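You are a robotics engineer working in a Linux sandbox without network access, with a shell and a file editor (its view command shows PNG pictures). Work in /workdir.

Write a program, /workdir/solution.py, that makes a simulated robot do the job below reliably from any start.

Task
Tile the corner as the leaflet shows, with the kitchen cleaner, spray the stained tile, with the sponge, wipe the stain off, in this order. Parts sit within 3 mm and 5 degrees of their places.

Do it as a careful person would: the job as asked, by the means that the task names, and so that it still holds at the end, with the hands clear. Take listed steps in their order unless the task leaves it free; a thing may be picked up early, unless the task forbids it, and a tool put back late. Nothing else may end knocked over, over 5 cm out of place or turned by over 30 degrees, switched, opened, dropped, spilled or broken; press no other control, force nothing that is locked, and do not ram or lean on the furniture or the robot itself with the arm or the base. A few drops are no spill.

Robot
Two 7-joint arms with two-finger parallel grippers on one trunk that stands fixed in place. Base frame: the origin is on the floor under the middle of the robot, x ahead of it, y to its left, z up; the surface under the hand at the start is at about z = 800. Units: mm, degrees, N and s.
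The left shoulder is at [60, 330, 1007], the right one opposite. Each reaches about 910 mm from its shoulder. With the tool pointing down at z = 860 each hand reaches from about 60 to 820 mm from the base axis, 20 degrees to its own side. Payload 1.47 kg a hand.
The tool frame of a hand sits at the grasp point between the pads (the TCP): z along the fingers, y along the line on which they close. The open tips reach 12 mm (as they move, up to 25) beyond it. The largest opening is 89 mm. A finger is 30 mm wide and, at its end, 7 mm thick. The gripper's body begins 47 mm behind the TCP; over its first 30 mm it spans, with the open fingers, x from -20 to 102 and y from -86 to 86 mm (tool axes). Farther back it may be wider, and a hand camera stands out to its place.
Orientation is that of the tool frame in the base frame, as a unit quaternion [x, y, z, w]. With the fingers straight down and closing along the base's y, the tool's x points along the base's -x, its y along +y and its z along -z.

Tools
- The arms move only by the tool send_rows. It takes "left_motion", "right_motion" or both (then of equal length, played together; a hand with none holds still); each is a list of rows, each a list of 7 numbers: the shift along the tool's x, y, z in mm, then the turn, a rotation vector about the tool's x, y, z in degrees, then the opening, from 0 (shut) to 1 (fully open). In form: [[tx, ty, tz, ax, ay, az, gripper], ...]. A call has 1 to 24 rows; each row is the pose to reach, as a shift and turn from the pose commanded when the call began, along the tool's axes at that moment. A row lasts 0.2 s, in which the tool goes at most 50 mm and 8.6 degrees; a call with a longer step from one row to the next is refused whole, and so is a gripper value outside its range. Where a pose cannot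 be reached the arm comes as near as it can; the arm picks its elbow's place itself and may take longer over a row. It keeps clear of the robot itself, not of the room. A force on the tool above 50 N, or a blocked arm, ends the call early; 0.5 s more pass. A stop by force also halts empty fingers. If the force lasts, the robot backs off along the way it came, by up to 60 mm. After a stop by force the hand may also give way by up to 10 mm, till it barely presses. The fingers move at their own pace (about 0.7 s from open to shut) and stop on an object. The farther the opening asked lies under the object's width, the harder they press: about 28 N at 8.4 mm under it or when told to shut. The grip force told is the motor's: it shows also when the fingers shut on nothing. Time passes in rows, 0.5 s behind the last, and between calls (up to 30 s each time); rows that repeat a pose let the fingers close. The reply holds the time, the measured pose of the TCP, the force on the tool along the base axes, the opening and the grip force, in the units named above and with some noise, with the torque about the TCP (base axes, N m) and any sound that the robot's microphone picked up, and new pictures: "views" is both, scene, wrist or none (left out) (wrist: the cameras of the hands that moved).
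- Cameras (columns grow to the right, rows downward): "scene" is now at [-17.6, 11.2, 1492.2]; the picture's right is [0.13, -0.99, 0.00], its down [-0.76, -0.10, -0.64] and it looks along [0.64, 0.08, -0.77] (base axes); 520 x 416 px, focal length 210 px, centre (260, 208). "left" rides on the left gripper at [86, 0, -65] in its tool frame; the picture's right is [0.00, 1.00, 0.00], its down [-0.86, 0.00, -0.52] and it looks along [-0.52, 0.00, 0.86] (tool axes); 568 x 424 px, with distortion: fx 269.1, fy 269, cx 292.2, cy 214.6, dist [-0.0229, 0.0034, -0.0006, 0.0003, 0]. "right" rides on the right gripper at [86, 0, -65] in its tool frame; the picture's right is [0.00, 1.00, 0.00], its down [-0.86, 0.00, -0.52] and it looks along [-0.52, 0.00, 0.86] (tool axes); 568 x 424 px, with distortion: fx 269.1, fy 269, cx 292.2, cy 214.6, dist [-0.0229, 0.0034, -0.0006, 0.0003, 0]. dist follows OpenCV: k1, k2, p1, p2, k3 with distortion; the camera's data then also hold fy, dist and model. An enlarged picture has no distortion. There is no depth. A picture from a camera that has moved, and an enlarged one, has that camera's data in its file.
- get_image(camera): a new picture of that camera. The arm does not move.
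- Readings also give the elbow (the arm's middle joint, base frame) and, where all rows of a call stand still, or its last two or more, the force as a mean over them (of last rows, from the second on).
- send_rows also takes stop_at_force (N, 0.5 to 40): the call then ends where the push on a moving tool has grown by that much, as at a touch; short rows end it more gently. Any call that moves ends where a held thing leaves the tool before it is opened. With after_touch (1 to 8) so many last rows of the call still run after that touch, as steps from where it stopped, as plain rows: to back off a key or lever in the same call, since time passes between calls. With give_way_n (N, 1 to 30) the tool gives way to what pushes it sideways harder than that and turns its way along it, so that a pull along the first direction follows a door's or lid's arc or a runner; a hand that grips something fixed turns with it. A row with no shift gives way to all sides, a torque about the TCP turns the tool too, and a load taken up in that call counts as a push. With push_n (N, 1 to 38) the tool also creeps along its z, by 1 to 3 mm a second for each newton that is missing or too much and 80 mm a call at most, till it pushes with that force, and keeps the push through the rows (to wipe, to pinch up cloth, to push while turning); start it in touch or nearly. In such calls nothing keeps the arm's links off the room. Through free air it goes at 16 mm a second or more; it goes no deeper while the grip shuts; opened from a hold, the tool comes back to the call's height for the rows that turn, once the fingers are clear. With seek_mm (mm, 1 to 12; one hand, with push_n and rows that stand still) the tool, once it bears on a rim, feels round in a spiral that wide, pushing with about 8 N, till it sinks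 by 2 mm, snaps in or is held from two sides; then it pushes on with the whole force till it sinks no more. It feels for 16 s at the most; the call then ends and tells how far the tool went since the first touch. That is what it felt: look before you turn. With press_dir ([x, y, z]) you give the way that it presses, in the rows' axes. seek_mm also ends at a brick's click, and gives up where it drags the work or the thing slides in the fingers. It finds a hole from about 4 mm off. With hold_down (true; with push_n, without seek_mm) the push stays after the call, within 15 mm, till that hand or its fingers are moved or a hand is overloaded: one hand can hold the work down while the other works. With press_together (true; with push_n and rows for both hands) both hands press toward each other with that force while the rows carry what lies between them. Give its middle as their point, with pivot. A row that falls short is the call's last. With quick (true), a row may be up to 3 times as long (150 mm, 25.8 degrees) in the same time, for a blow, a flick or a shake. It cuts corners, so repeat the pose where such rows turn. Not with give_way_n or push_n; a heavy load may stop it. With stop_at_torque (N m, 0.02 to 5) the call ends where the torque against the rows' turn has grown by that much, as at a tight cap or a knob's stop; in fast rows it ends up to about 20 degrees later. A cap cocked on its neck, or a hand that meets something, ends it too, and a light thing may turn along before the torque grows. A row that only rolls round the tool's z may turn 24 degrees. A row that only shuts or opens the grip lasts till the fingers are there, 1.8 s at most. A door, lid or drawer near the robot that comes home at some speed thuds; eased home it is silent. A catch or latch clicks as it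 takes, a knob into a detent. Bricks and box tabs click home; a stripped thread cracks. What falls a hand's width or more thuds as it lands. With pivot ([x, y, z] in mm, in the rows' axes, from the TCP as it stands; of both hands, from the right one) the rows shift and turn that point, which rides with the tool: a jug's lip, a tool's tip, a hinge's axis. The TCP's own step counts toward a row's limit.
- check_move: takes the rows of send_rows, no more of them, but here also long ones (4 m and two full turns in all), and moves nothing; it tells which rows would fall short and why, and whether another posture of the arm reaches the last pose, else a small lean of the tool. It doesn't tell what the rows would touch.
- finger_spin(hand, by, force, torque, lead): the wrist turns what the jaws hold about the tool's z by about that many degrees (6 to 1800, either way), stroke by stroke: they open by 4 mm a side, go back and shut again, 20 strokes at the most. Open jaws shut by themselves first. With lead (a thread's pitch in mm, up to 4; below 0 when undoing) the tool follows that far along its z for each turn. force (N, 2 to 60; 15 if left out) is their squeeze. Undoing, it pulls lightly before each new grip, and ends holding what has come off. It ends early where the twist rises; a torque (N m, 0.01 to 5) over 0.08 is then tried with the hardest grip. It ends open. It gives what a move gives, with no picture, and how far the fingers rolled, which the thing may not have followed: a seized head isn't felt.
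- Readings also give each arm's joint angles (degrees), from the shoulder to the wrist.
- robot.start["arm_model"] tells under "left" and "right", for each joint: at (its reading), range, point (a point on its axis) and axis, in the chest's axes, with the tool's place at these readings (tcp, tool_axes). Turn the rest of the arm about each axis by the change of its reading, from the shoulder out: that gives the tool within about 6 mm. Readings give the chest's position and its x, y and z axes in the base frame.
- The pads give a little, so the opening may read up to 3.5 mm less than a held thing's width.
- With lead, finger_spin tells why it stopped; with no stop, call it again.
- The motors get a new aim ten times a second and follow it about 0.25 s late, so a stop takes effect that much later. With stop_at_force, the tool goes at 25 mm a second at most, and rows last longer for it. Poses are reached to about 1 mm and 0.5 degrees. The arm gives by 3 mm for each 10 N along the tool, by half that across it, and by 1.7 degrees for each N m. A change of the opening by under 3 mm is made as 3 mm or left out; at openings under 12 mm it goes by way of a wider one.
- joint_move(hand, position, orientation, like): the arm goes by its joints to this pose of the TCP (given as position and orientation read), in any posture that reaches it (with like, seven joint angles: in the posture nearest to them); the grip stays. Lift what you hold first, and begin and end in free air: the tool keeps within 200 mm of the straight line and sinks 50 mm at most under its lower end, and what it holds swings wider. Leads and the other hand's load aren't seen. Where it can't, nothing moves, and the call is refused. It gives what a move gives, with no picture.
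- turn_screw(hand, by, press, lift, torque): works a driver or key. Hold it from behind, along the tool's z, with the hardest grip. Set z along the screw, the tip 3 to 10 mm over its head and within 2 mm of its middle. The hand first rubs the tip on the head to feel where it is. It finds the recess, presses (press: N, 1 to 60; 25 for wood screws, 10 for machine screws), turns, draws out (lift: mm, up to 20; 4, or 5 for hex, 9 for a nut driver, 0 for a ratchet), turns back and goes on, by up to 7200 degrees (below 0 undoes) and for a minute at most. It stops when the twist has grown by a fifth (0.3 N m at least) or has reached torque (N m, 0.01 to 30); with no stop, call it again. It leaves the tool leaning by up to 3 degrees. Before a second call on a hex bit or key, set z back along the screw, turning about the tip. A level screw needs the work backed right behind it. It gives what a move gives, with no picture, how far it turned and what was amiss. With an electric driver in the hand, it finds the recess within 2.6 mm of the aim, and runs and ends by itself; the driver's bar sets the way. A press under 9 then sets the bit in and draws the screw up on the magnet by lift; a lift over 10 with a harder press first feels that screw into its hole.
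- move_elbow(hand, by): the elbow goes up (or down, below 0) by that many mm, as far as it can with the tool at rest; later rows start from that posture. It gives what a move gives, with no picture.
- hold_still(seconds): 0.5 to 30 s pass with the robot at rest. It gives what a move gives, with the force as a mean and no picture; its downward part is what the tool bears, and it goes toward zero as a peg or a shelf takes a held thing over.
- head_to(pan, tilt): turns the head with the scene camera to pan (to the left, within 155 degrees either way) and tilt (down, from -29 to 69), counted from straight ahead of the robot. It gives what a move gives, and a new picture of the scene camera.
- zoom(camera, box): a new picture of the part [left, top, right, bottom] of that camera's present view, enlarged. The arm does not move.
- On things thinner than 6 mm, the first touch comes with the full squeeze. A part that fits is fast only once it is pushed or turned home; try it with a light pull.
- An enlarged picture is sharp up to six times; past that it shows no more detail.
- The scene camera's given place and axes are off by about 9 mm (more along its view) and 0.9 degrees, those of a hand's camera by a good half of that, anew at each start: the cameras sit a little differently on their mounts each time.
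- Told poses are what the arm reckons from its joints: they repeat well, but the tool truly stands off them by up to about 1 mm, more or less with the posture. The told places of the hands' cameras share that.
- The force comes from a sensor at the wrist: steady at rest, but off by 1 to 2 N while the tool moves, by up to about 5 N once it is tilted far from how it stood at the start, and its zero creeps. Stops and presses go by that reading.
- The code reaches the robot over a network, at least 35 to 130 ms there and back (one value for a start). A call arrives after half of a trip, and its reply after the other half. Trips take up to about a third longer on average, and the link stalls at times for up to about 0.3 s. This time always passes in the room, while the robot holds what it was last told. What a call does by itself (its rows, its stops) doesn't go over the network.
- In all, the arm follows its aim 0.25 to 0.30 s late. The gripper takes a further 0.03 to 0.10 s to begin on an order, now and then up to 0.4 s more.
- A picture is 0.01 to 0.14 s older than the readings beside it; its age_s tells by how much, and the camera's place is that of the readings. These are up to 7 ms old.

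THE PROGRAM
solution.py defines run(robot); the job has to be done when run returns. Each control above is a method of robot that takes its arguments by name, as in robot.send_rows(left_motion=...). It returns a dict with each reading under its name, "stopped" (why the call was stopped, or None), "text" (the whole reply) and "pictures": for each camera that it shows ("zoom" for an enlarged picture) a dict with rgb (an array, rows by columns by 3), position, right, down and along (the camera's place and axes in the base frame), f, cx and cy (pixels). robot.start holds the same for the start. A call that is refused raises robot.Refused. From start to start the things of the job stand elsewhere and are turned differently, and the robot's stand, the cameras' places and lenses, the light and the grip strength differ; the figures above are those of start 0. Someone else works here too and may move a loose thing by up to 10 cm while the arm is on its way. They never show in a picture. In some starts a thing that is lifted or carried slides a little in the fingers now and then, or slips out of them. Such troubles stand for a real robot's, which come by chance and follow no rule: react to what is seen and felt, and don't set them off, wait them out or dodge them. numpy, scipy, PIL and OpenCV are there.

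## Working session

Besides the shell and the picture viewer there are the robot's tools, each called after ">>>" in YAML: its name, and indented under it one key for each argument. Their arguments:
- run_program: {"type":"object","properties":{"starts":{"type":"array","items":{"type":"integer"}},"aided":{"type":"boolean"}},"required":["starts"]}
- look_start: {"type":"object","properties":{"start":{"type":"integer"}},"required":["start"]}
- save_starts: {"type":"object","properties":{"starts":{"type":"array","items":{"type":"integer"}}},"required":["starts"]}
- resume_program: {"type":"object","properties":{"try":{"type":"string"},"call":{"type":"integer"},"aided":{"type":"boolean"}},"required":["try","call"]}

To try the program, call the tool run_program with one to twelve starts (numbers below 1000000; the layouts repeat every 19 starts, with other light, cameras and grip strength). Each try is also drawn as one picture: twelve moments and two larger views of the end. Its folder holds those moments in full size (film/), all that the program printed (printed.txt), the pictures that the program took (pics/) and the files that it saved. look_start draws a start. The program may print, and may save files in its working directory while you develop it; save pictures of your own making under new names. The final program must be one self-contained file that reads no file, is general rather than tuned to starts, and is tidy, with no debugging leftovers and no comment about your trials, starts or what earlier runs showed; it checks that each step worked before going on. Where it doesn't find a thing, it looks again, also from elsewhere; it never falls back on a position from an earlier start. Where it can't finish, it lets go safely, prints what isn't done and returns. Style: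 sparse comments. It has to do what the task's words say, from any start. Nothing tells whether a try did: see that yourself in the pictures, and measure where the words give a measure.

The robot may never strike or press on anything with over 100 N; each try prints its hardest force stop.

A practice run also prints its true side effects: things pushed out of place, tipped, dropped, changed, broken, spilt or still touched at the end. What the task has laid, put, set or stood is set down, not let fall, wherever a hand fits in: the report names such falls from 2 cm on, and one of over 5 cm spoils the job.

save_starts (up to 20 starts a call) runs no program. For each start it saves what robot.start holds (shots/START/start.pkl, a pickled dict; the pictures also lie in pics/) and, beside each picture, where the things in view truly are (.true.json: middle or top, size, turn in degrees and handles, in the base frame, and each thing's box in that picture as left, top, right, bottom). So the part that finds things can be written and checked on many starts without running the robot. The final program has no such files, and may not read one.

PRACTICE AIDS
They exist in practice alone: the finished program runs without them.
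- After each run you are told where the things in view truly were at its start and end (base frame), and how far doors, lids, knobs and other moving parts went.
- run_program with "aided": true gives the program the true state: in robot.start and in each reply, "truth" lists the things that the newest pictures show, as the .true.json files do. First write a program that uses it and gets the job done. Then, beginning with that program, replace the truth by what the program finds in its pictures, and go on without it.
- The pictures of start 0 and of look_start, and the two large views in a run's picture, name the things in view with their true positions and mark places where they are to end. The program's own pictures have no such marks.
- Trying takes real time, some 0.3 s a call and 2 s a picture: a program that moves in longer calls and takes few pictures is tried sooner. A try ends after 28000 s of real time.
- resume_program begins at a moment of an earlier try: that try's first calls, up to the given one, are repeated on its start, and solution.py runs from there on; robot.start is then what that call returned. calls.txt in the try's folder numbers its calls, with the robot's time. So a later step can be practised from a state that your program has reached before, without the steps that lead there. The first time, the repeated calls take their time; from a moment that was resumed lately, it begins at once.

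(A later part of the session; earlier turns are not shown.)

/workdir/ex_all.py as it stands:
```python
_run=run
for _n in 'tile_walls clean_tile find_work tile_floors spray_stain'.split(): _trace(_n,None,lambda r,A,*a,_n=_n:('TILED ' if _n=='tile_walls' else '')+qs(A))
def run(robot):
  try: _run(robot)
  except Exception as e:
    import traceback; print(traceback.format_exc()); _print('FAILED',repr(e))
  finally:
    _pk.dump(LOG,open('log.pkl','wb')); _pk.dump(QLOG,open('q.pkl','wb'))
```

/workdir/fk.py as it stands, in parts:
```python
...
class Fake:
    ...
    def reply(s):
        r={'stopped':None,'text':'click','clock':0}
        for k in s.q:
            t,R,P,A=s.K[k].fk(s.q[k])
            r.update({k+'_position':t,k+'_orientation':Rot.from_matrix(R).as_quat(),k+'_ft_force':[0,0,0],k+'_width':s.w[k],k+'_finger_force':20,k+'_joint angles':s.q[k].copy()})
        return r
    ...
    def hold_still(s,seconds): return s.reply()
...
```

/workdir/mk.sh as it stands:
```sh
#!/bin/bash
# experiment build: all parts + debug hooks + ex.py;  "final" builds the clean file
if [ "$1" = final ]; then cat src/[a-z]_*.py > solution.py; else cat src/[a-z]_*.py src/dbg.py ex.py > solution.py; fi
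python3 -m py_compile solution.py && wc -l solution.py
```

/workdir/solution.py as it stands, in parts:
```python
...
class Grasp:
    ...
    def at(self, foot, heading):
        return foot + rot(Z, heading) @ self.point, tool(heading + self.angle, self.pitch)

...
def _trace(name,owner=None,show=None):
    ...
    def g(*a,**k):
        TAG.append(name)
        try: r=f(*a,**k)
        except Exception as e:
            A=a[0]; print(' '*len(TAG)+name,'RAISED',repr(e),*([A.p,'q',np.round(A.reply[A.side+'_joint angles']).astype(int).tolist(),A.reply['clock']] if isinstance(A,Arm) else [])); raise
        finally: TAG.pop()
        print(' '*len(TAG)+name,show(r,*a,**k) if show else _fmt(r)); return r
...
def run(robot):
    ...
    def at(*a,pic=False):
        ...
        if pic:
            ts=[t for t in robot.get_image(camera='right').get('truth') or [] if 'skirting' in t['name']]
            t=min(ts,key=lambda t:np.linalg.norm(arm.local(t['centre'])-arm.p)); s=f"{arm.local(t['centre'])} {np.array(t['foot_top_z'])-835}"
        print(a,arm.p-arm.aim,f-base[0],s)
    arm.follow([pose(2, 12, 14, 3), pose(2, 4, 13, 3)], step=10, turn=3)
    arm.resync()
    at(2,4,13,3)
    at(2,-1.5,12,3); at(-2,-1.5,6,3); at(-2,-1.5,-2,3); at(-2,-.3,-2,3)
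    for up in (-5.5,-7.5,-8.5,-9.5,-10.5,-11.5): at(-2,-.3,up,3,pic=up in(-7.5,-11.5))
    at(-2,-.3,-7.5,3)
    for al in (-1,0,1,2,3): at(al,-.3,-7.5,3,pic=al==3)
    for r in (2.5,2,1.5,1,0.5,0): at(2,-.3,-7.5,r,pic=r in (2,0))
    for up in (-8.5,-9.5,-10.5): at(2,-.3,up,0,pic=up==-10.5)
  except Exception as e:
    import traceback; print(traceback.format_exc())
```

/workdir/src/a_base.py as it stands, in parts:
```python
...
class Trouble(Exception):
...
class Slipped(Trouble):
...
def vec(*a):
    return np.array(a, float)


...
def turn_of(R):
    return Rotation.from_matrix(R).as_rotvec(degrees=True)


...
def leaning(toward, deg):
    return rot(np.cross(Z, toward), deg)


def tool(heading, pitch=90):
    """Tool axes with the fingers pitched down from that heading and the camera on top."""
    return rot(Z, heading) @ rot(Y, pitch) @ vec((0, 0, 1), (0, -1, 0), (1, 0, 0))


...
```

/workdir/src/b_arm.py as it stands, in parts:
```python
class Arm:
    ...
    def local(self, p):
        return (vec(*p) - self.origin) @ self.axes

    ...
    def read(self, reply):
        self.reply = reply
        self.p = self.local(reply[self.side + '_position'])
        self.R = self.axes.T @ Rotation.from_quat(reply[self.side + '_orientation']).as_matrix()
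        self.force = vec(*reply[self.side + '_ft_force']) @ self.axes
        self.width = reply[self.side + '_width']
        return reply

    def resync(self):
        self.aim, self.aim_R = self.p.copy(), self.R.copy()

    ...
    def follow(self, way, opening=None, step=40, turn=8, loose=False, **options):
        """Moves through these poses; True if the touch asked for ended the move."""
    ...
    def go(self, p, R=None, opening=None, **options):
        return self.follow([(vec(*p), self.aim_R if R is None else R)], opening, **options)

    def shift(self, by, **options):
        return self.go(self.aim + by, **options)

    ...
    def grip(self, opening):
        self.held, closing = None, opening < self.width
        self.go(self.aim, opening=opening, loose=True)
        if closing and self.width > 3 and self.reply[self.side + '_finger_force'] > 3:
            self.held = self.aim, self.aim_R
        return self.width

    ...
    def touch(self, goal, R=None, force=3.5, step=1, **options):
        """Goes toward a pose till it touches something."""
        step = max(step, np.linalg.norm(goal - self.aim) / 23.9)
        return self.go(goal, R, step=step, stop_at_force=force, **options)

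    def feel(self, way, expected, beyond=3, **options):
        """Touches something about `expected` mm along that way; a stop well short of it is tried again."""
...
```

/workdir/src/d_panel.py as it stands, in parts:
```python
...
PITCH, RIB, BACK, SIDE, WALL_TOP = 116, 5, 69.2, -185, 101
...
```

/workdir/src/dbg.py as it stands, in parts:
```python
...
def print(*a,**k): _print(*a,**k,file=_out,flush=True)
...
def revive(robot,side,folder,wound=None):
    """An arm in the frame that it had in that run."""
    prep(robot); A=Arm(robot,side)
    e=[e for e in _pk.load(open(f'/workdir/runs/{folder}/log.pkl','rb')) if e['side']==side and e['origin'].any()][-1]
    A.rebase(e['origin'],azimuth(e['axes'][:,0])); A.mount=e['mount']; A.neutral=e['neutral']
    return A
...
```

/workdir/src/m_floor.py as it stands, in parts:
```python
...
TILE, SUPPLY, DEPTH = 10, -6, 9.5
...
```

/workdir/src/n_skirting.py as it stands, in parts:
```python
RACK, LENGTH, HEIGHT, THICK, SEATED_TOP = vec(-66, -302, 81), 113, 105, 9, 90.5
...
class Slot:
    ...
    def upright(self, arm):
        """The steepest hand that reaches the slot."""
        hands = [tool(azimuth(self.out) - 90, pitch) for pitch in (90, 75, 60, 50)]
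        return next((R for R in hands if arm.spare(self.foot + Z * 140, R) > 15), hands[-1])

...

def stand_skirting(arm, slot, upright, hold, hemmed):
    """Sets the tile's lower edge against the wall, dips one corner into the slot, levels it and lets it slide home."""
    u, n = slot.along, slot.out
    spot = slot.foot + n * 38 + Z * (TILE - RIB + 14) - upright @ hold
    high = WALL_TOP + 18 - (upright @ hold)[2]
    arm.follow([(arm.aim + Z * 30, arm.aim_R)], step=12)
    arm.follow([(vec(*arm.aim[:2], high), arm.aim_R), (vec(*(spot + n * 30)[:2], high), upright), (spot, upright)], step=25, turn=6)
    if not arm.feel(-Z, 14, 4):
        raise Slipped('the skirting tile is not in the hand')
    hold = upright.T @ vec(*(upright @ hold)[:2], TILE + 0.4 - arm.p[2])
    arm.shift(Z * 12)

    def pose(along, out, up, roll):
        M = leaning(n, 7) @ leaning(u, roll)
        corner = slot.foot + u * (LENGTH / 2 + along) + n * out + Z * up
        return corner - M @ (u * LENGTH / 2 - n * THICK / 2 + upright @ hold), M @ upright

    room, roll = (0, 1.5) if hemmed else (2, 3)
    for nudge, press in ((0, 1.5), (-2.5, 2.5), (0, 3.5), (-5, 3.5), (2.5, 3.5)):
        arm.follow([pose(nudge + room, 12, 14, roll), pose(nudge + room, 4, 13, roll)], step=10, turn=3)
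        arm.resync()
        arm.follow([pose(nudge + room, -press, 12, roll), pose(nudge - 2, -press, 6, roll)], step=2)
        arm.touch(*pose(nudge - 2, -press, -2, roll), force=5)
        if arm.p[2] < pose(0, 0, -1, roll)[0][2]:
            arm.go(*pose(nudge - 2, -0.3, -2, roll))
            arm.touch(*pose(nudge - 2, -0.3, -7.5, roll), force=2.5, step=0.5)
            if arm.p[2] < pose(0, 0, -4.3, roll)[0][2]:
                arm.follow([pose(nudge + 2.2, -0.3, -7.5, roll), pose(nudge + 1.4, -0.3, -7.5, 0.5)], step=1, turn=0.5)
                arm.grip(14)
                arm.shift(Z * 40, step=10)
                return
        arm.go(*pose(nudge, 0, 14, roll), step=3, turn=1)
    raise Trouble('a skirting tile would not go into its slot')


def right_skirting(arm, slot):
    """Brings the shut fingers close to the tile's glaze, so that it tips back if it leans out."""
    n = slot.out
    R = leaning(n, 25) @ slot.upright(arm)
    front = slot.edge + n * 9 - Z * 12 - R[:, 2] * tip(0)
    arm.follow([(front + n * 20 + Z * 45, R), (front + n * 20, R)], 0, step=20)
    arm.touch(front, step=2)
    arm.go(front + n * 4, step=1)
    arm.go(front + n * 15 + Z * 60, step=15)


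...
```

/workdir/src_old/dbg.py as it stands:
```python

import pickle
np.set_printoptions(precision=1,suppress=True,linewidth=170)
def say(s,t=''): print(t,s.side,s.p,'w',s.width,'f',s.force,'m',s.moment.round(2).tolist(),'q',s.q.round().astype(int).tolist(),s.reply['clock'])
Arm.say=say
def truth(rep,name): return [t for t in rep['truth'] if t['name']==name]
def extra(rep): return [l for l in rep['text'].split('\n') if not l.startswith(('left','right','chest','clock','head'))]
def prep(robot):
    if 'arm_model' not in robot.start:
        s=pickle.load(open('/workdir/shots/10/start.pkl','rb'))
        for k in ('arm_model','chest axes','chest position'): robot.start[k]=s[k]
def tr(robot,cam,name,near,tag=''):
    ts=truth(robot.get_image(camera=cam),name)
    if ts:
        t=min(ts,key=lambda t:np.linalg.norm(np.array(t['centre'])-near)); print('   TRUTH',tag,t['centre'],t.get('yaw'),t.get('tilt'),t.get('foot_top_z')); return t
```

>>> resume_program:
  try: "064_start128"
  call: 337
  aided: true

```text
start 128: the program ran to its end; ended at 724 s after 72 calls; force stops 0; side effects: tile skirt is still touched; picture: runs/067_start128/film.png
truly, at the start (base frame, mm): white floor tile middle [285.0, 385.0, 824.0], turned 0.0 degrees; white floor tile middle [258.0, 255.0, 824.0], turned -90.0 degrees; white floor tile middle [258.0, -39.0, 824.0], turned -90.0 degrees; white floor tile middle [258.0, -186.0, 824.0], turned -90.0 degrees; grey floor tile middle [432.0, 365.0, 824.0], turned 0.0 degrees; grey floor tile middle [432.0, 435.0, 824.0], turned 0.0 degrees; grey floor tile middle [258.0, 108.0, 824.0], turned -90.0 degrees; skirting tile middle [479.0, -186.0, 863.0], turned -90.0 degrees; stained tile middle [335.0,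 -186.0, 863.0], turned -90.0 degrees; skirting tile middle [383.0, -186.0, 863.0], turned -90.0 degrees; skirting tile middle [431.0, -186.0, 863.0], turned -90.0 degrees; kitchen cleaner middle [819.0, -347.0, 935.0], turned 4.0 degrees; sponge middle [728.0, -227.0, 816.0]; corner panel middle [406.0, 110.0, 873.0], turned -90.0 degrees; tiling board middle [355.0, 90.0, 816.0], turned -90.0 degrees; blue nozzle middle [728.0, 123.0, 1068.0], turned to 0.0 degrees (shut 0.0, open 90.0)
truly, at the end (base frame, mm): white floor tile middle [400.0, 202.0, 840.0], turned 180.0 degrees; white floor tile middle [400.0, 260.0, 840.0], turned -180.0 degrees; white floor tile middle [400.0, 28.0, 840.0], turned 0.0 degrees; white floor tile middle [400.0, -29.0, 840.0], turned 0.0 degrees; grey floor tile middle [401.0, 116.0, 840.0], turned -90.0 degrees; grey floor tile middle [439.0, 115.0, 840.0], turned -90.0 degrees; grey floor tile middle [361.0, 115.0, 840.0], turned -91.0 degrees; stained tile middle [465.0, 115.0, 873.0], turned -90.0 degrees; skirting tile middle [465.0, 231.0, 873.0], turned -90.0 degrees; skirting tile middle [459.0, -1.0, 882.0], turned -90.0 degrees; kitchen cleaner middle [819.0, -347.0, 935.0], turned 4.0 degrees; sponge middle [728.0, -227.0, 816.0]; corner panel middle [406.0, 110.0, 873.0], turned -90.0 degrees; tiling board middle [355.0, 90.0, 816.0], turned -90.0 degrees; blue-topped spray bottle middle [721.0, 69.0, 911.0], turned -97.0 degrees; plastic tray middle [710.0, 10.0, 826.0], turned -90.0 degrees
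truly, parts that move: blue nozzle turns from 0 (shut) to 90 (open) degrees: 0 at the start, 0 to 0 on the way, 0 at the end
```

```bash
cd /workdir; d=$(ls -d runs/* | tail -1); echo $d; sed 's/  */ /g' $d/dbg.txt | cut -c1-190
```

```text
runs/067_start128
 spot_standing ([ 27. -302. 25.7] R)
 stain 0
 sight_skirting ([ 31.5 -302. 81. ] -0.20 False)
 pick_skirting [ 0.2 0.1 118.3] w 9.2 q[10,-11,11,135,3,56,-71] t638.8
 feel True -6.5(2, 4, 13, 3) [-0.2 -0. 0.2] [0. 0. 0. 0. 0. 0.] 
(2, -1.5, 12, 3) [-0.4 -0.4 -0.1] [-1.1 0. -0.4 0.2 1.2 -0.6] 
(-2, -1.5, 6, 3) [ 0. 0.3 -0.5] [ 0.1 0.2 0.3 -0.2 0.2 0. ] 
(-2, -1.5, -2, 3) [ 0.2 0.6 -0.3] [-0.2 -0.1 0.5 0.2 0. -0.1] 
(-2, -0.3, -2, 3) [ 0.3 0.3 -0.1] [ 0.1 0.1 0.5 -0.3 0. -0.1] 
(-2, -0.3, -5.5, 3) [ 0.4 0.4 -0.1] [ 1.4 0.3 0.4 0. -0.9 -0.1] 
(-2, -0.3, -7.5, 3) [ 0.4 0.2 -0.1] [ 1. 0.2 0.4 0. -0.2 -0.1] [ 57.6 -117.1 51. ] [ -4. 107.]
(-2, -0.3, -8.5, 3) [0.6 0.2 0.2] [ 0.8 0.5 0.5 -0.4 0.1 -0.1] 
(-2, -0.3, -9.5, 3) [0.7 0.3 0.2] [ 0.5 0.2 0.2 -0.2 -0.1 -0.1] 
(-2, -0.3, -10.5, 3) [ 0.5 -0. 1. ] [ 0.8 -0.4 2.4 0.1 -0.5 0. ] 
(-2, -0.3, -11.5, 3) [ 0.6 -0.4 1.4] [ 0.5 -2.1 4.6 0.2 -0.3 0. ] [ 58.6 -117.1 49. ] [ -7. 104.]
(-2, -0.3, -7.5, 3) [ 0.7 -0.4 -0.5] [ 0.1 -0. 0.1 0.1 0.4 -0.2] 
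(-1, -0.3, -7.5, 3) [ 0.6 -0.7 -0.2] [-0.3 0. -0.1 -0.3 0. -0.2] 
(0, -0.3, -7.5, 3) [ 0.6 0.3 -0.2] [-0.1 0.1 -0.1 -0.1 0.3 -0.2] 
(1, -0.3, -7.5, 3) [1.1 0.3 0.3] [ 0. 1.7 0.4 1.6 0.8 -0.1] 
(2, -0.3, -7.5, 3) [0.5 0.9 0.3] [-0.4 2.9 1.1 2. 0.3 -0.1] 
(3, -0.3, -7.5, 3) [0.3 1.3 0.5] [-0.3 3.4 0.3 3.4 0.2 0.1] [ 57.5 -120.1 52. ] [ -4. 108.]
(2, -0.3, -7.5, 2.5) [-0. 0.8 0.2] [ 0. 3.1 0.9 2. 0.3 -0.7] 
(2, -0.3, -7.5, 2) [0.1 0.7 0.2] [-0.3 2.9 0.4 2.5 -0.1 -0.5] [ 57.5 -119.1 51. ] [ -4. 106.]
(2, -0.3, -7.5, 1.5) [0.1 0.5 0.1] [-0.5 2.3 0.7 3.5 0.2 -0.6] 
(2, -0.3, -7.5, 1) [0.1 0.3 0.3] [-0.1 2.2 1.3 3.3 0.3 -0.3] 
(2, -0.3, -7.5, 0.5) [-0.1 0.4 0.2] [ 0.2 2.1 0.9 4.3 0.8 -0.3] 
(2, -0.3, -7.5, 0) [0.4 0.4 0.3] [ 0.3 2.1 1.8 3.2 -1. -0.3] [ 58.6 -117.1 49. ] [ -4. 102.]
(2, -0.3, -8.5, 0) [0.4 0.4 1.2] [ 0.3 1.9 1.5 3.3 -1.1 -0.4] 
(2, -0.3, -9.5, 0) [0.6 0.8 0.5] [ 0.2 0.9 0.3 2.1 -0.6 -0.9] 
(2, -0.3, -10.5, 0) [0.7 0.5 1.4] [-0.5 2.4 2.1 2.5 -0.2 -1. ] [ 58.6 -117.1 47. ] [ -6. 100.]
```

```bash
cd /workdir; cat > ex.py <<'EOF'
FOLDER='064_start128'
def run(robot):
    A=arm=revive(robot,'right',FOLDER); A.opening=0
    def show():
        arm.read(robot.hold_still(seconds=0.6))
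        ts=[t for t in robot.get_image(camera='right').get('truth') or [] if 'skirting' in t['name']]
        t=min(ts,key=lambda t:np.linalg.norm(arm.local(t['centre'])-arm.p))
        print(arm.p,turn_of(arm.R@tool(90).T),arm.force,arm.reply['right_moment'],arm.local(t['centre']),t['tilt'],np.array(t['foot_top_z'])-835)
    show()
    robot.zoom(camera='right',box=[190,90,390,240])
EOF
./mk.sh
```

```text
1410 solution.py
```

>>> resume_program:
  try: "064_start128"
  call: 351
  aided: true

```text
start 128: the program ran to its end; ended at 658 s after 3 calls; force stops 0; side effects: tile skirt is still touched; picture: runs/068_start128/film.png
truly, at the start (base frame, mm): white floor tile middle [285.0, 385.0, 824.0], turned 0.0 degrees; white floor tile middle [258.0, 255.0, 824.0], turned -90.0 degrees; white floor tile middle [258.0, -39.0, 824.0], turned -90.0 degrees; white floor tile middle [258.0, -186.0, 824.0], turned -90.0 degrees; grey floor tile middle [432.0, 365.0, 824.0], turned 0.0 degrees; grey floor tile middle [432.0, 435.0, 824.0], turned 0.0 degrees; grey floor tile middle [258.0, 108.0, 824.0], turned -90.0 degrees; skirting tile middle [479.0, -186.0, 863.0], turned -90.0 degrees; stained tile middle [335.0, -186.0, 863.0], turned -90.0 degrees; skirting tile middle [383.0, -186.0, 863.0], turned -90.0 degrees; skirting tile middle [431.0, -186.0, 863.0], turned -90.0 degrees; kitchen cleaner middle [819.0, -347.0, 935.0], turned 4.0 degrees; sponge middle [728.0, -227.0, 816.0]; corner panel middle [406.0, 110.0, 873.0], turned -90.0 degrees; tiling board middle [355.0, 90.0, 816.0], turned -90.0 degrees; blue nozzle middle [728.0, 123.0, 1068.0], turned to 0.0 degrees (shut 0.0, open 90.0)
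truly, at the end (base frame, mm): white floor tile middle [400.0, 202.0, 840.0], turned 180.0 degrees; white floor tile middle [400.0, 261.0, 840.0], turned -180.0 degrees; white floor tile middle [400.0, 29.0, 840.0], turned 0.0 degrees; white floor tile middle [400.0, -29.0, 840.0], turned 0.0 degrees; grey floor tile middle [401.0, 116.0, 840.0], turned -90.0 degrees; grey floor tile middle [439.0, 116.0, 840.0], turned -90.0 degrees; grey floor tile middle [361.0, 116.0, 840.0], turned -90.0 degrees; skirting tile middle [479.0, -186.0, 863.0], turned -90.0 degrees; stained tile middle [465.0, 116.0, 873.0], turned -90.0 degrees; skirting tile middle [465.0, 232.0, 873.0], turned -90.0 degrees; skirting tile middle [459.0, -1.0, 884.0], turned -90.0 degrees; kitchen cleaner middle [819.0, -347.0, 935.0], turned 4.0 degrees; sponge middle [728.0, -227.0, 816.0]; corner panel middle [406.0, 110.0, 873.0], turned -90.0 degrees; tiling board middle [355.0, 90.0, 816.0], turned -90.0 degrees; blue-topped spray bottle middle [721.0, 69.0, 911.0], turned -97.0 degrees
truly, parts that move: blue nozzle turns from 0 (shut) to 90 (open) degrees: 0 at the start, 0 to 0 on the way, 0 at the end
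```

>>> resume_program:
  try: "064_start128"
  call: 352
  aided: true

```text
start 128: the program ran to its end; ended at 661 s after 3 calls; force stops 0; side effects: tile skirt is still touched; tile panel is still touched; picture: runs/069_start128/film.png
truly, at the start (base frame, mm): white floor tile middle [285.0, 385.0, 824.0], turned 0.0 degrees; white floor tile middle [258.0, 255.0, 824.0], turned -90.0 degrees; white floor tile middle [258.0, -39.0, 824.0], turned -90.0 degrees; white floor tile middle [258.0, -186.0, 824.0], turned -90.0 degrees; grey floor tile middle [432.0, 365.0, 824.0], turned 0.0 degrees; grey floor tile middle [432.0, 435.0, 824.0], turned 0.0 degrees; grey floor tile middle [258.0, 108.0, 824.0], turned -90.0 degrees; skirting tile middle [479.0, -186.0, 863.0], turned -90.0 degrees; stained tile middle [335.0, -186.0, 863.0], turned -90.0 degrees; skirting tile middle [383.0, -186.0, 863.0], turned -90.0 degrees; skirting tile middle [431.0, -186.0, 863.0], turned -90.0 degrees; kitchen cleaner middle [819.0, -347.0, 935.0], turned 4.0 degrees; sponge middle [728.0, -227.0, 816.0]; corner panel middle [406.0, 110.0, 873.0], turned -90.0 degrees; tiling board middle [355.0, 90.0, 816.0], turned -90.0 degrees; blue nozzle middle [728.0, 123.0, 1068.0], turned to 0.0 degrees (shut 0.0, open 90.0)
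truly, at the end (base frame, mm): white floor tile middle [400.0, 202.0, 840.0], turned 180.0 degrees; white floor tile middle [400.0, 261.0, 840.0], turned -180.0 degrees; white floor tile middle [400.0, 29.0, 840.0], turned 0.0 degrees; white floor tile middle [400.0, -29.0, 840.0], turned 0.0 degrees; grey floor tile middle [401.0, 116.0, 840.0], turned -90.0 degrees; grey floor tile middle [439.0, 116.0, 840.0], turned -90.0 degrees; grey floor tile middle [362.0, 116.0, 840.0], turned -90.0 degrees; skirting tile middle [479.0, -186.0, 863.0], turned -90.0 degrees; stained tile middle [465.0, 116.0, 873.0], turned -90.0 degrees; skirting tile middle [465.0, 232.0, 873.0], turned -90.0 degrees; skirting tile middle [460.0, -1.0, 883.0], turned -90.0 degrees; kitchen cleaner middle [819.0, -347.0, 935.0], turned 4.0 degrees; sponge middle [728.0, -227.0, 816.0]; corner panel middle [406.0, 110.0, 873.0], turned -90.0 degrees; tiling board middle [355.0, 90.0, 816.0], turned -90.0 degrees; blue-topped spray bottle middle [721.0, 69.0, 911.0], turned -97.0 degrees
truly, parts that move: blue nozzle turns from 0 (shut) to 90 (open) degrees: 0 at the start, 0 to 0 on the way, 0 at the end
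```

```bash
cd /workdir; for d in $(ls -d runs/* | tail -2); do echo $d; sed 's/  */ /g' $d/dbg.txt | cut -c1-190; ls $d/pics; done
```

```text
runs/068_start128
[ 51.2 -119.5 116.3] [ 3.1 -7. 0.1] [-0.7 -0.4 -2.8] [0.05, -0.09, 0.0] [ 58.6 -117.1 49. ] 6 [ -5. 102.]
403_right.json
403_right.png
404_zoom.json
404_zoom.png
runs/069_start128
[ 51.8 -118. 116.2] [ 0.7 -7.2 -0. ] [-3.2 -2.2 4.2] [0.4, -0.13, -0.05] [ 59.6 -117.1 48. ] 6 [ -4. 101.]
405_right.json
405_right.png
406_zoom.json
406_zoom.png
```

>>> resume_program:
  try: "064_start128"
  call: 353
  aided: true

```text
start 128: the program ran to its end; ended at 662 s after 3 calls; force stops 0; side effects: tile panel is still touched; picture: runs/070_start128/film.png
truly, at the start (base frame, mm): white floor tile middle [285.0, 385.0, 824.0], turned 0.0 degrees; white floor tile middle [258.0, 255.0, 824.0], turned -90.0 degrees; white floor tile middle [258.0, -39.0, 824.0], turned -90.0 degrees; white floor tile middle [258.0, -186.0, 824.0], turned -90.0 degrees; grey floor tile middle [432.0, 365.0, 824.0], turned 0.0 degrees; grey floor tile middle [432.0, 435.0, 824.0], turned 0.0 degrees; grey floor tile middle [258.0, 108.0, 824.0], turned -90.0 degrees; skirting tile middle [479.0, -186.0, 863.0], turned -90.0 degrees; stained tile middle [335.0, -186.0, 863.0], turned -90.0 degrees; skirting tile middle [383.0, -186.0, 863.0], turned -90.0 degrees; skirting tile middle [431.0, -186.0, 863.0], turned -90.0 degrees; kitchen cleaner middle [819.0, -347.0, 935.0], turned 4.0 degrees; sponge middle [728.0, -227.0, 816.0]; corner panel middle [406.0, 110.0, 873.0], turned -90.0 degrees; tiling board middle [355.0, 90.0, 816.0], turned -90.0 degrees; blue nozzle middle [728.0, 123.0, 1068.0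], turned to 0.0 degrees (shut 0.0, open 90.0)
truly, at the end (base frame, mm): white floor tile middle [400.0, 202.0, 840.0], turned 180.0 degrees; white floor tile middle [400.0, 261.0, 840.0], turned -180.0 degrees; white floor tile middle [400.0, 29.0, 840.0], turned 0.0 degrees; white floor tile middle [400.0, -29.0, 840.0], turned 0.0 degrees; grey floor tile middle [401.0, 116.0, 840.0], turned -90.0 degrees; grey floor tile middle [439.0, 116.0, 840.0], turned -90.0 degrees; grey floor tile middle [362.0, 116.0, 840.0], turned -90.0 degrees; skirting tile middle [479.0, -186.0, 863.0], turned -90.0 degrees; stained tile middle [465.0, 116.0, 873.0], turned -90.0 degrees; skirting tile middle [465.0, 232.0, 873.0], turned -90.0 degrees; skirting tile middle [465.0, 0.0, 873.0], turned -90.0 degrees; kitchen cleaner middle [819.0, -347.0, 935.0], turned 4.0 degrees; sponge middle [728.0, -227.0, 816.0]; corner panel middle [406.0, 110.0, 873.0], turned -90.0 degrees; tiling board middle [355.0, 90.0, 816.0], turned -90.0 degrees; blue-topped spray bottle middle [721.0, 69.0, 911.0], turned -97.0 degrees
truly, parts that move: blue nozzle turns from 0 (shut) to 90 (open) degrees: 0 at the start, 0 to 0 on the way, 0 at the end
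```

```bash
cd /workdir; for d in $(ls -d runs/* | tail -1); do echo $d; sed 's/  */ /g' $d/dbg.txt | cut -c1-190; ls $d/pics; done; ls runs/064_start128 runs/064_start128/film; tail -5 runs/064_start128/printed.txt
```

```text
runs/070_start128
[ 51.7 -118.3 116.4] [ 0.8 -7.1 -0. ] [-0.7 -0.7 0.3] [0.1, -0.13, 0.01] [ 64.6 -116.1 38. ] 0 [-14. 91.]
406_right.json
406_right.png
407_zoom.json
407_zoom.png
runs/064_start128:
calls.txt
dbg.txt
film
film.png
log.pkl
pics
printed.txt
q.pkl
solution.py

runs/064_start128/film:
00_0s.png
01_40s.png
02_83s.png
03_105s.png
04_151s.png
05_214s.png
06_297s.png
07_413s.png
08_571s.png
09_670s.png
10_788s.png
11_909s.png
```

>>> resume_program:
  try: "064_start128"
  call: 356
  aided: true

```text
start 128: the program ran to its end; ended at 670 s after 3 calls; force stops 0; side effects: tile skirt is still touched; picture: runs/071_start128/film.png
truly, at the start (base frame, mm): white floor tile middle [285.0, 385.0, 824.0], turned 0.0 degrees; white floor tile middle [258.0, 255.0, 824.0], turned -90.0 degrees; white floor tile middle [258.0, -39.0, 824.0], turned -90.0 degrees; white floor tile middle [258.0, -186.0, 824.0], turned -90.0 degrees; grey floor tile middle [432.0, 365.0, 824.0], turned 0.0 degrees; grey floor tile middle [432.0, 435.0, 824.0], turned 0.0 degrees; grey floor tile middle [258.0, 108.0, 824.0], turned -90.0 degrees; skirting tile middle [479.0, -186.0, 863.0], turned -90.0 degrees; stained tile middle [335.0, -186.0, 863.0], turned -90.0 degrees; skirting tile middle [383.0, -186.0, 863.0], turned -90.0 degrees; skirting tile middle [431.0, -186.0, 863.0], turned -90.0 degrees; kitchen cleaner middle [819.0, -347.0, 935.0], turned 4.0 degrees; sponge middle [728.0, -227.0, 816.0]; corner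 panel middle [406.0, 110.0, 873.0], turned -90.0 degrees; tiling board middle [355.0, 90.0, 816.0], turned -90.0 degrees; blue nozzle middle [728.0, 123.0, 1068.0], turned to 0.0 degrees (shut 0.0, open 90.0)
truly, at the end (base frame, mm): white floor tile middle [400.0, 202.0, 840.0], turned 180.0 degrees; white floor tile middle [400.0, 261.0, 840.0], turned -180.0 degrees; white floor tile middle [400.0, 29.0, 840.0], turned 0.0 degrees; white floor tile middle [400.0, -29.0, 840.0], turned 0.0 degrees; grey floor tile middle [401.0, 116.0, 840.0], turned -90.0 degrees; grey floor tile middle [439.0, 116.0, 840.0], turned -90.0 degrees; grey floor tile middle [362.0, 116.0, 840.0], turned -90.0 degrees; stained tile middle [465.0, 116.0, 873.0], turned -90.0 degrees; skirting tile middle [465.0, 232.0, 873.0], turned -90.0 degrees; skirting tile middle [465.0, 0.0, 873.0], turned -90.0 degrees; kitchen cleaner middle [819.0, -347.0, 935.0], turned 4.0 degrees; sponge middle [728.0, -227.0, 816.0]; corner panel middle [406.0, 110.0, 873.0], turned -90.0 degrees; tiling board middle [355.0, 90.0, 816.0], turned -90.0 degrees; blue-topped spray bottle middle [721.0, 69.0, 911.0], turned -97.0 degrees; plastic tray middle [710.0, 10.0, 826.0], turned -90.0 degrees
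truly, parts that move: blue nozzle turns from 0 (shut) to 90 (open) degrees: 0 at the start, 0 to 0 on the way, 0 at the end
```

```bash
cd /workdir; for d in $(ls -d runs/* | tail -1); do echo $d; sed 's/  */ /g' $d/dbg.txt | cut -c1-190; ls $d/pics; sed -n '349,360p' $d/calls.txt; done; grep -n "" runs/064_start128/calls.txt | sed -n '1,3p'
```

```text
runs/071_start128
[ 50.5 -115.7 112.8] [ -0.3 -25. -0.2] [-1.2 -0.4 -0.2] [0.05, -0.16, 0.02] [ 64.6 -116.1 38. ] 0 [-14. 91.]
410_right.json
410_right.png
411_zoom.json
411_zoom.png
349 652.9 s send_rows
350 653.7 s send_rows
351 656.2 s send_rows
352 659.5 s send_rows
353 661.0 s send_rows
354 662.4 s send_rows
355 663.7 s send_rows
356 668.9 s send_rows
357 670.1 s hold_still
358 670.2 s get_image
359 670.3 s zoom
1:1 3.0 s send_rows
2:2 4.1 s send_rows
3:3 4.2 s get_image
```

```bash
cd /workdir; cp runs/067_start128/solution.py /tmp/s67.py; python3 - <<'EOF'
s=open('/tmp/s67.py').read()
ex=s[s.index("FOLDER='064_start128'"):]
a=ex.index("    for up in (-5.5"); b=ex.index("  except Exception")
ex=ex[:a]+"""    print(arm.p,hold)
    for up in (-5.5,-7.5): at(-2,-.3,up,3,pic=up in(-7.5,-11.5))
    for al in (0,1,2.2): at(al,-.3,-7.5,3,pic=al==2.2)
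    for al,r in ((2,2.5),(1.9,2),(1.7,1.5),(1.5,1),(1.4,0.5)): at(al,-.3,-7.5,r,pic=r in (2,0.5))
    for up in (-8.5,-9.5,-10.5): at(1.4,-.3,up,0.5,pic=up==-10.5); print(arm.p)
"""+ex[b:]
open('ex.py','w').write(ex); open('ex_slow.py','w').write(ex)
EOF
./mk.sh
```

```text
1441 solution.py
```

>>> resume_program:
  try: "064_start128"
  call: 337
  aided: true

```text
start 128: the program ran to its end; ended at 702 s after 53 calls; force stops 0; side effects: tile skirt is still touched; tile panel is still touched; picture: runs/072_start128/film.png
truly, at the start (base frame, mm): white floor tile middle [285.0, 385.0, 824.0], turned 0.0 degrees; white floor tile middle [258.0, 255.0, 824.0], turned -90.0 degrees; white floor tile middle [258.0, -39.0, 824.0], turned -90.0 degrees; white floor tile middle [258.0, -186.0, 824.0], turned -90.0 degrees; grey floor tile middle [432.0, 365.0, 824.0], turned 0.0 degrees; grey floor tile middle [432.0, 435.0, 824.0], turned 0.0 degrees; grey floor tile middle [258.0, 108.0, 824.0], turned -90.0 degrees; skirting tile middle [479.0, -186.0, 863.0], turned -90.0 degrees; stained tile middle [335.0, -186.0, 863.0], turned -90.0 degrees; skirting tile middle [383.0, -186.0, 863.0], turned -90.0 degrees; skirting tile middle [431.0, -186.0, 863.0], turned -90.0 degrees; kitchen cleaner middle [819.0, -347.0, 935.0], turned 4.0 degrees; sponge middle [728.0, -227.0, 816.0]; corner panel middle [406.0, 110.0, 873.0], turned -90.0 degrees; tiling board middle [355.0, 90.0, 816.0], turned -90.0 degrees; blue nozzle middle [728.0, 123.0, 1068.0], turned to 0.0 degrees (shut 0.0, open 90.0)
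truly, at the end (base frame, mm): white floor tile middle [400.0, 202.0, 840.0], turned 180.0 degrees; white floor tile middle [400.0, 260.0, 840.0], turned -180.0 degrees; white floor tile middle [400.0, 28.0, 840.0], turned 0.0 degrees; white floor tile middle [400.0, -29.0, 840.0], turned 0.0 degrees; grey floor tile middle [401.0, 116.0, 840.0], turned -90.0 degrees; grey floor tile middle [439.0, 115.0, 840.0], turned -90.0 degrees; grey floor tile middle [362.0, 116.0, 840.0], turned -90.0 degrees; skirting tile middle [479.0, -186.0, 863.0], turned -90.0 degrees; stained tile middle [465.0, 115.0, 873.0], turned -90.0 degrees; skirting tile middle [465.0, 232.0, 873.0], turned -90.0 degrees; skirting tile middle [459.0, -1.0, 886.0], turned -90.0 degrees; kitchen cleaner middle [819.0, -347.0, 935.0], turned 4.0 degrees; sponge middle [728.0, -227.0, 816.0]; corner panel middle [406.0, 110.0, 873.0], turned -90.0 degrees; tiling board middle [355.0, 90.0, 816.0], turned -90.0 degrees; blue-topped spray bottle middle [721.0, 69.0, 911.0], turned -97.0 degrees
truly, parts that move: blue nozzle turns from 0 (shut) to 90 (open) degrees: 0 at the start, 0 to 0 on the way, 0 at the end
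```

```bash
cd /workdir; d=$(ls -d runs/* | tail -1); echo $d; sed 's/  */ /g' $d/dbg.txt | cut -c1-190
```

```text
runs/072_start128
 spot_standing ([ 27.2 -302. 25.7] R)
 stain 0
 sight_skirting ([ 31.7 -302. 81. ] -0.20 False)
 pick_skirting [ -0. 0.4 117.7] w 8.8 q[10,-11,11,135,3,56,-71] t638.8
 feel True -0.3(2, 4, 13, 3) [-0.4 -0. 0.5] [0. 0. 0. 0. 0. 0.] 
(2, -1.5, 12, 3) [-0.2 -0.2 0.3] [-1.3 -0.3 -0.5 0.2 1.1 -0.6] 
(-2, -1.5, 6, 3) [-0. 0.1 0.8] [-0.4 0. -0.1 -0.2 0.9 -0.2] 
(-2, -1.5, -2, 3) [-0.2 0.1 0.5] [-0.1 -0.1 0.1 0. 0.4 -0.1] 
(-2, -0.3, -2, 3) [ 0.1 -0.1 0.6] [ 0.1 -0. 0.1 -0.1 0.2 0.1] 
[ 50. -120.3 122.5] [ -0. 0.4 117.6]
(-2, -0.3, -5.5, 3) [ 0.4 -0.1 1.1] [ 0.5 -0.3 0.3 0.2 0.5 0. ] 
(-2, -0.3, -7.5, 3) [0.5 0.1 1.3] [ 0.2 -0.1 0.2 -0.1 -0.1 -0.1] [ 57.6 -117.1 53. ] [ -3. 108.]
(0, -0.3, -7.5, 3) [0. 0.2 0.8] [ 0.2 -0.2 0.4 0. -0.2 -0.2] 
(1, -0.3, -7.5, 3) [0.1 0.6 1.1] [0. 1.3 0.4 1.5 0.2 0.1] 
(2.2, -0.3, -7.5, 3) [0.3 1.2 0.6] [-0.1 2.6 0.1 2.8 0.5 0.1] [ 57.5 -120.1 52. ] [ -4. 108.]
(2, -0.3, -7.5, 2.5) [0.4 0.8 0.7] [-0.2 2.2 0.3 3.5 0.8 0.2] 
(1.9, -0.3, -7.5, 2) [0.3 0.5 1. ] [ 0. 2.6 -0.6 3.1 0.6 0.1] [ 57.5 -119.1 52. ] [ -3. 107.]
(1.7, -0.3, -7.5, 1.5) [0.2 0. 0.9] [ 0. 2.5 0.2 3.1 0.9 -0.3] 
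(1.5, -0.3, -7.5, 1) [0.1 0.1 1.6] [-0.3 0.4 2.5 2.5 0.6 -0.4] 
(1.4, -0.3, -7.5, 0.5) [0.3 0.2 2.2] [ 0.2 0.4 4.4 2.8 -0.3 0.1] [ 58.5 -118.1 51. ] [ -2. 105.]
(1.4, -0.3, -8.5, 0.5) [0.3 0.3 3.2] [ 0.4 1.1 4.7 1.6 -0.2 0.4] 
[ 50.5 -118.1 116.3]
(1.4, -0.3, -9.5, 0.5) [0.3 0.4 4.2] [-0.4 0. 6.4 1.4 0. 0.2] 
[ 50.5 -118. 116.3]
(1.4, -0.3, -10.5, 0.5) [0.3 0.5 5.2] [-1.1 -0.9 8.2 1.4 -0.1 -0.1] [ 58.6 -117.1 51. ] [ -2. 105.]
[ 50.5 -117.9 116.3]
```

```bash
cd /workdir; python3 - <<'EOF'
s=open('src/n_skirting.py').read()
a=s.index('def stand_skirting'); b=s.index('def right_skirting')
s=s[:a]+'''def stand_skirting(arm, slot, upright, hold, hemmed):
    """Lowers the tile's edge along the wall, dips one corner into the slot, feeds it to the slot's end and lets it slide home."""
    def pose(along, out, up, roll=0):
        M = leaning(n, 7) @ leaning(u, roll)
        corner = slot.foot + u * (LENGTH / 2 + along) + n * out + Z * up
        return corner - M @ (u * LENGTH / 2 - n * THICK / 2 + upright @ hold), M @ upright

    u, n = slot.along, slot.out
    room, roll = (0, 1.5) if hemmed else (1.5, 2.5)
    high = WALL_TOP + 18 - (upright @ hold)[2]
    arm.shift(Z * 30, step=12)
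    arm.follow([(vec(*arm.aim[:2], high), arm.aim_R), (vec(*(slot.foot + n * 68 - upright @ hold)[:2], high), upright)], step=25, turn=6)
    for nudge, press in ((0, 1.5), (1.5, 2.5), (0, 3.5), (-1.5, 3.5), (3, 3.5)):
        # A touch on the floor tiles tells how far the tile hangs out of the fingers.
        arm.go(slot.foot + n * 38 + Z * (TILE - RIB + 14) - upright @ hold, upright, step=25, turn=6)
        if not arm.feel(-Z, 14, 4):
            raise Slipped('the skirting tile is not in the hand')
        hold = upright.T @ vec(*(upright @ hold)[:2], TILE + 0.4 - arm.p[2])
        arm.follow([(arm.aim + Z * 12, upright), pose(nudge + room, 12, 14), pose(nudge + room, 4, 13)], step=10, turn=3)
        arm.resync()
        arm.follow([pose(nudge + room, -press, 12), pose(nudge - 2.5, -press, 7)], step=2)
        if not arm.touch(*pose(nudge - 2.5, -press, -2.5), force=4) or arm.p[2] < pose(0, 0, -1.2)[0][2]:
            arm.follow([pose(nudge - 2.5, -0.3, -3), pose(nudge - 2.5, -0.3, -7.5, roll), pose(nudge + 2.5, -0.3, -7.5, roll)], step=1, turn=0.7)
            arm.grip(14)
            arm.shift(Z * 40, step=10)
            return
        arm.follow([pose(nudge, 0, 18), pose(nudge, 15, 20)], step=4)
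    raise Trouble('a skirting tile would not go into its slot')


'''+s[b:]
open('src/n_skirting.py','w').write(s)
EOF
cp ex_all.py ex.py; ./mk.sh
```

```text
1403 solution.py
```

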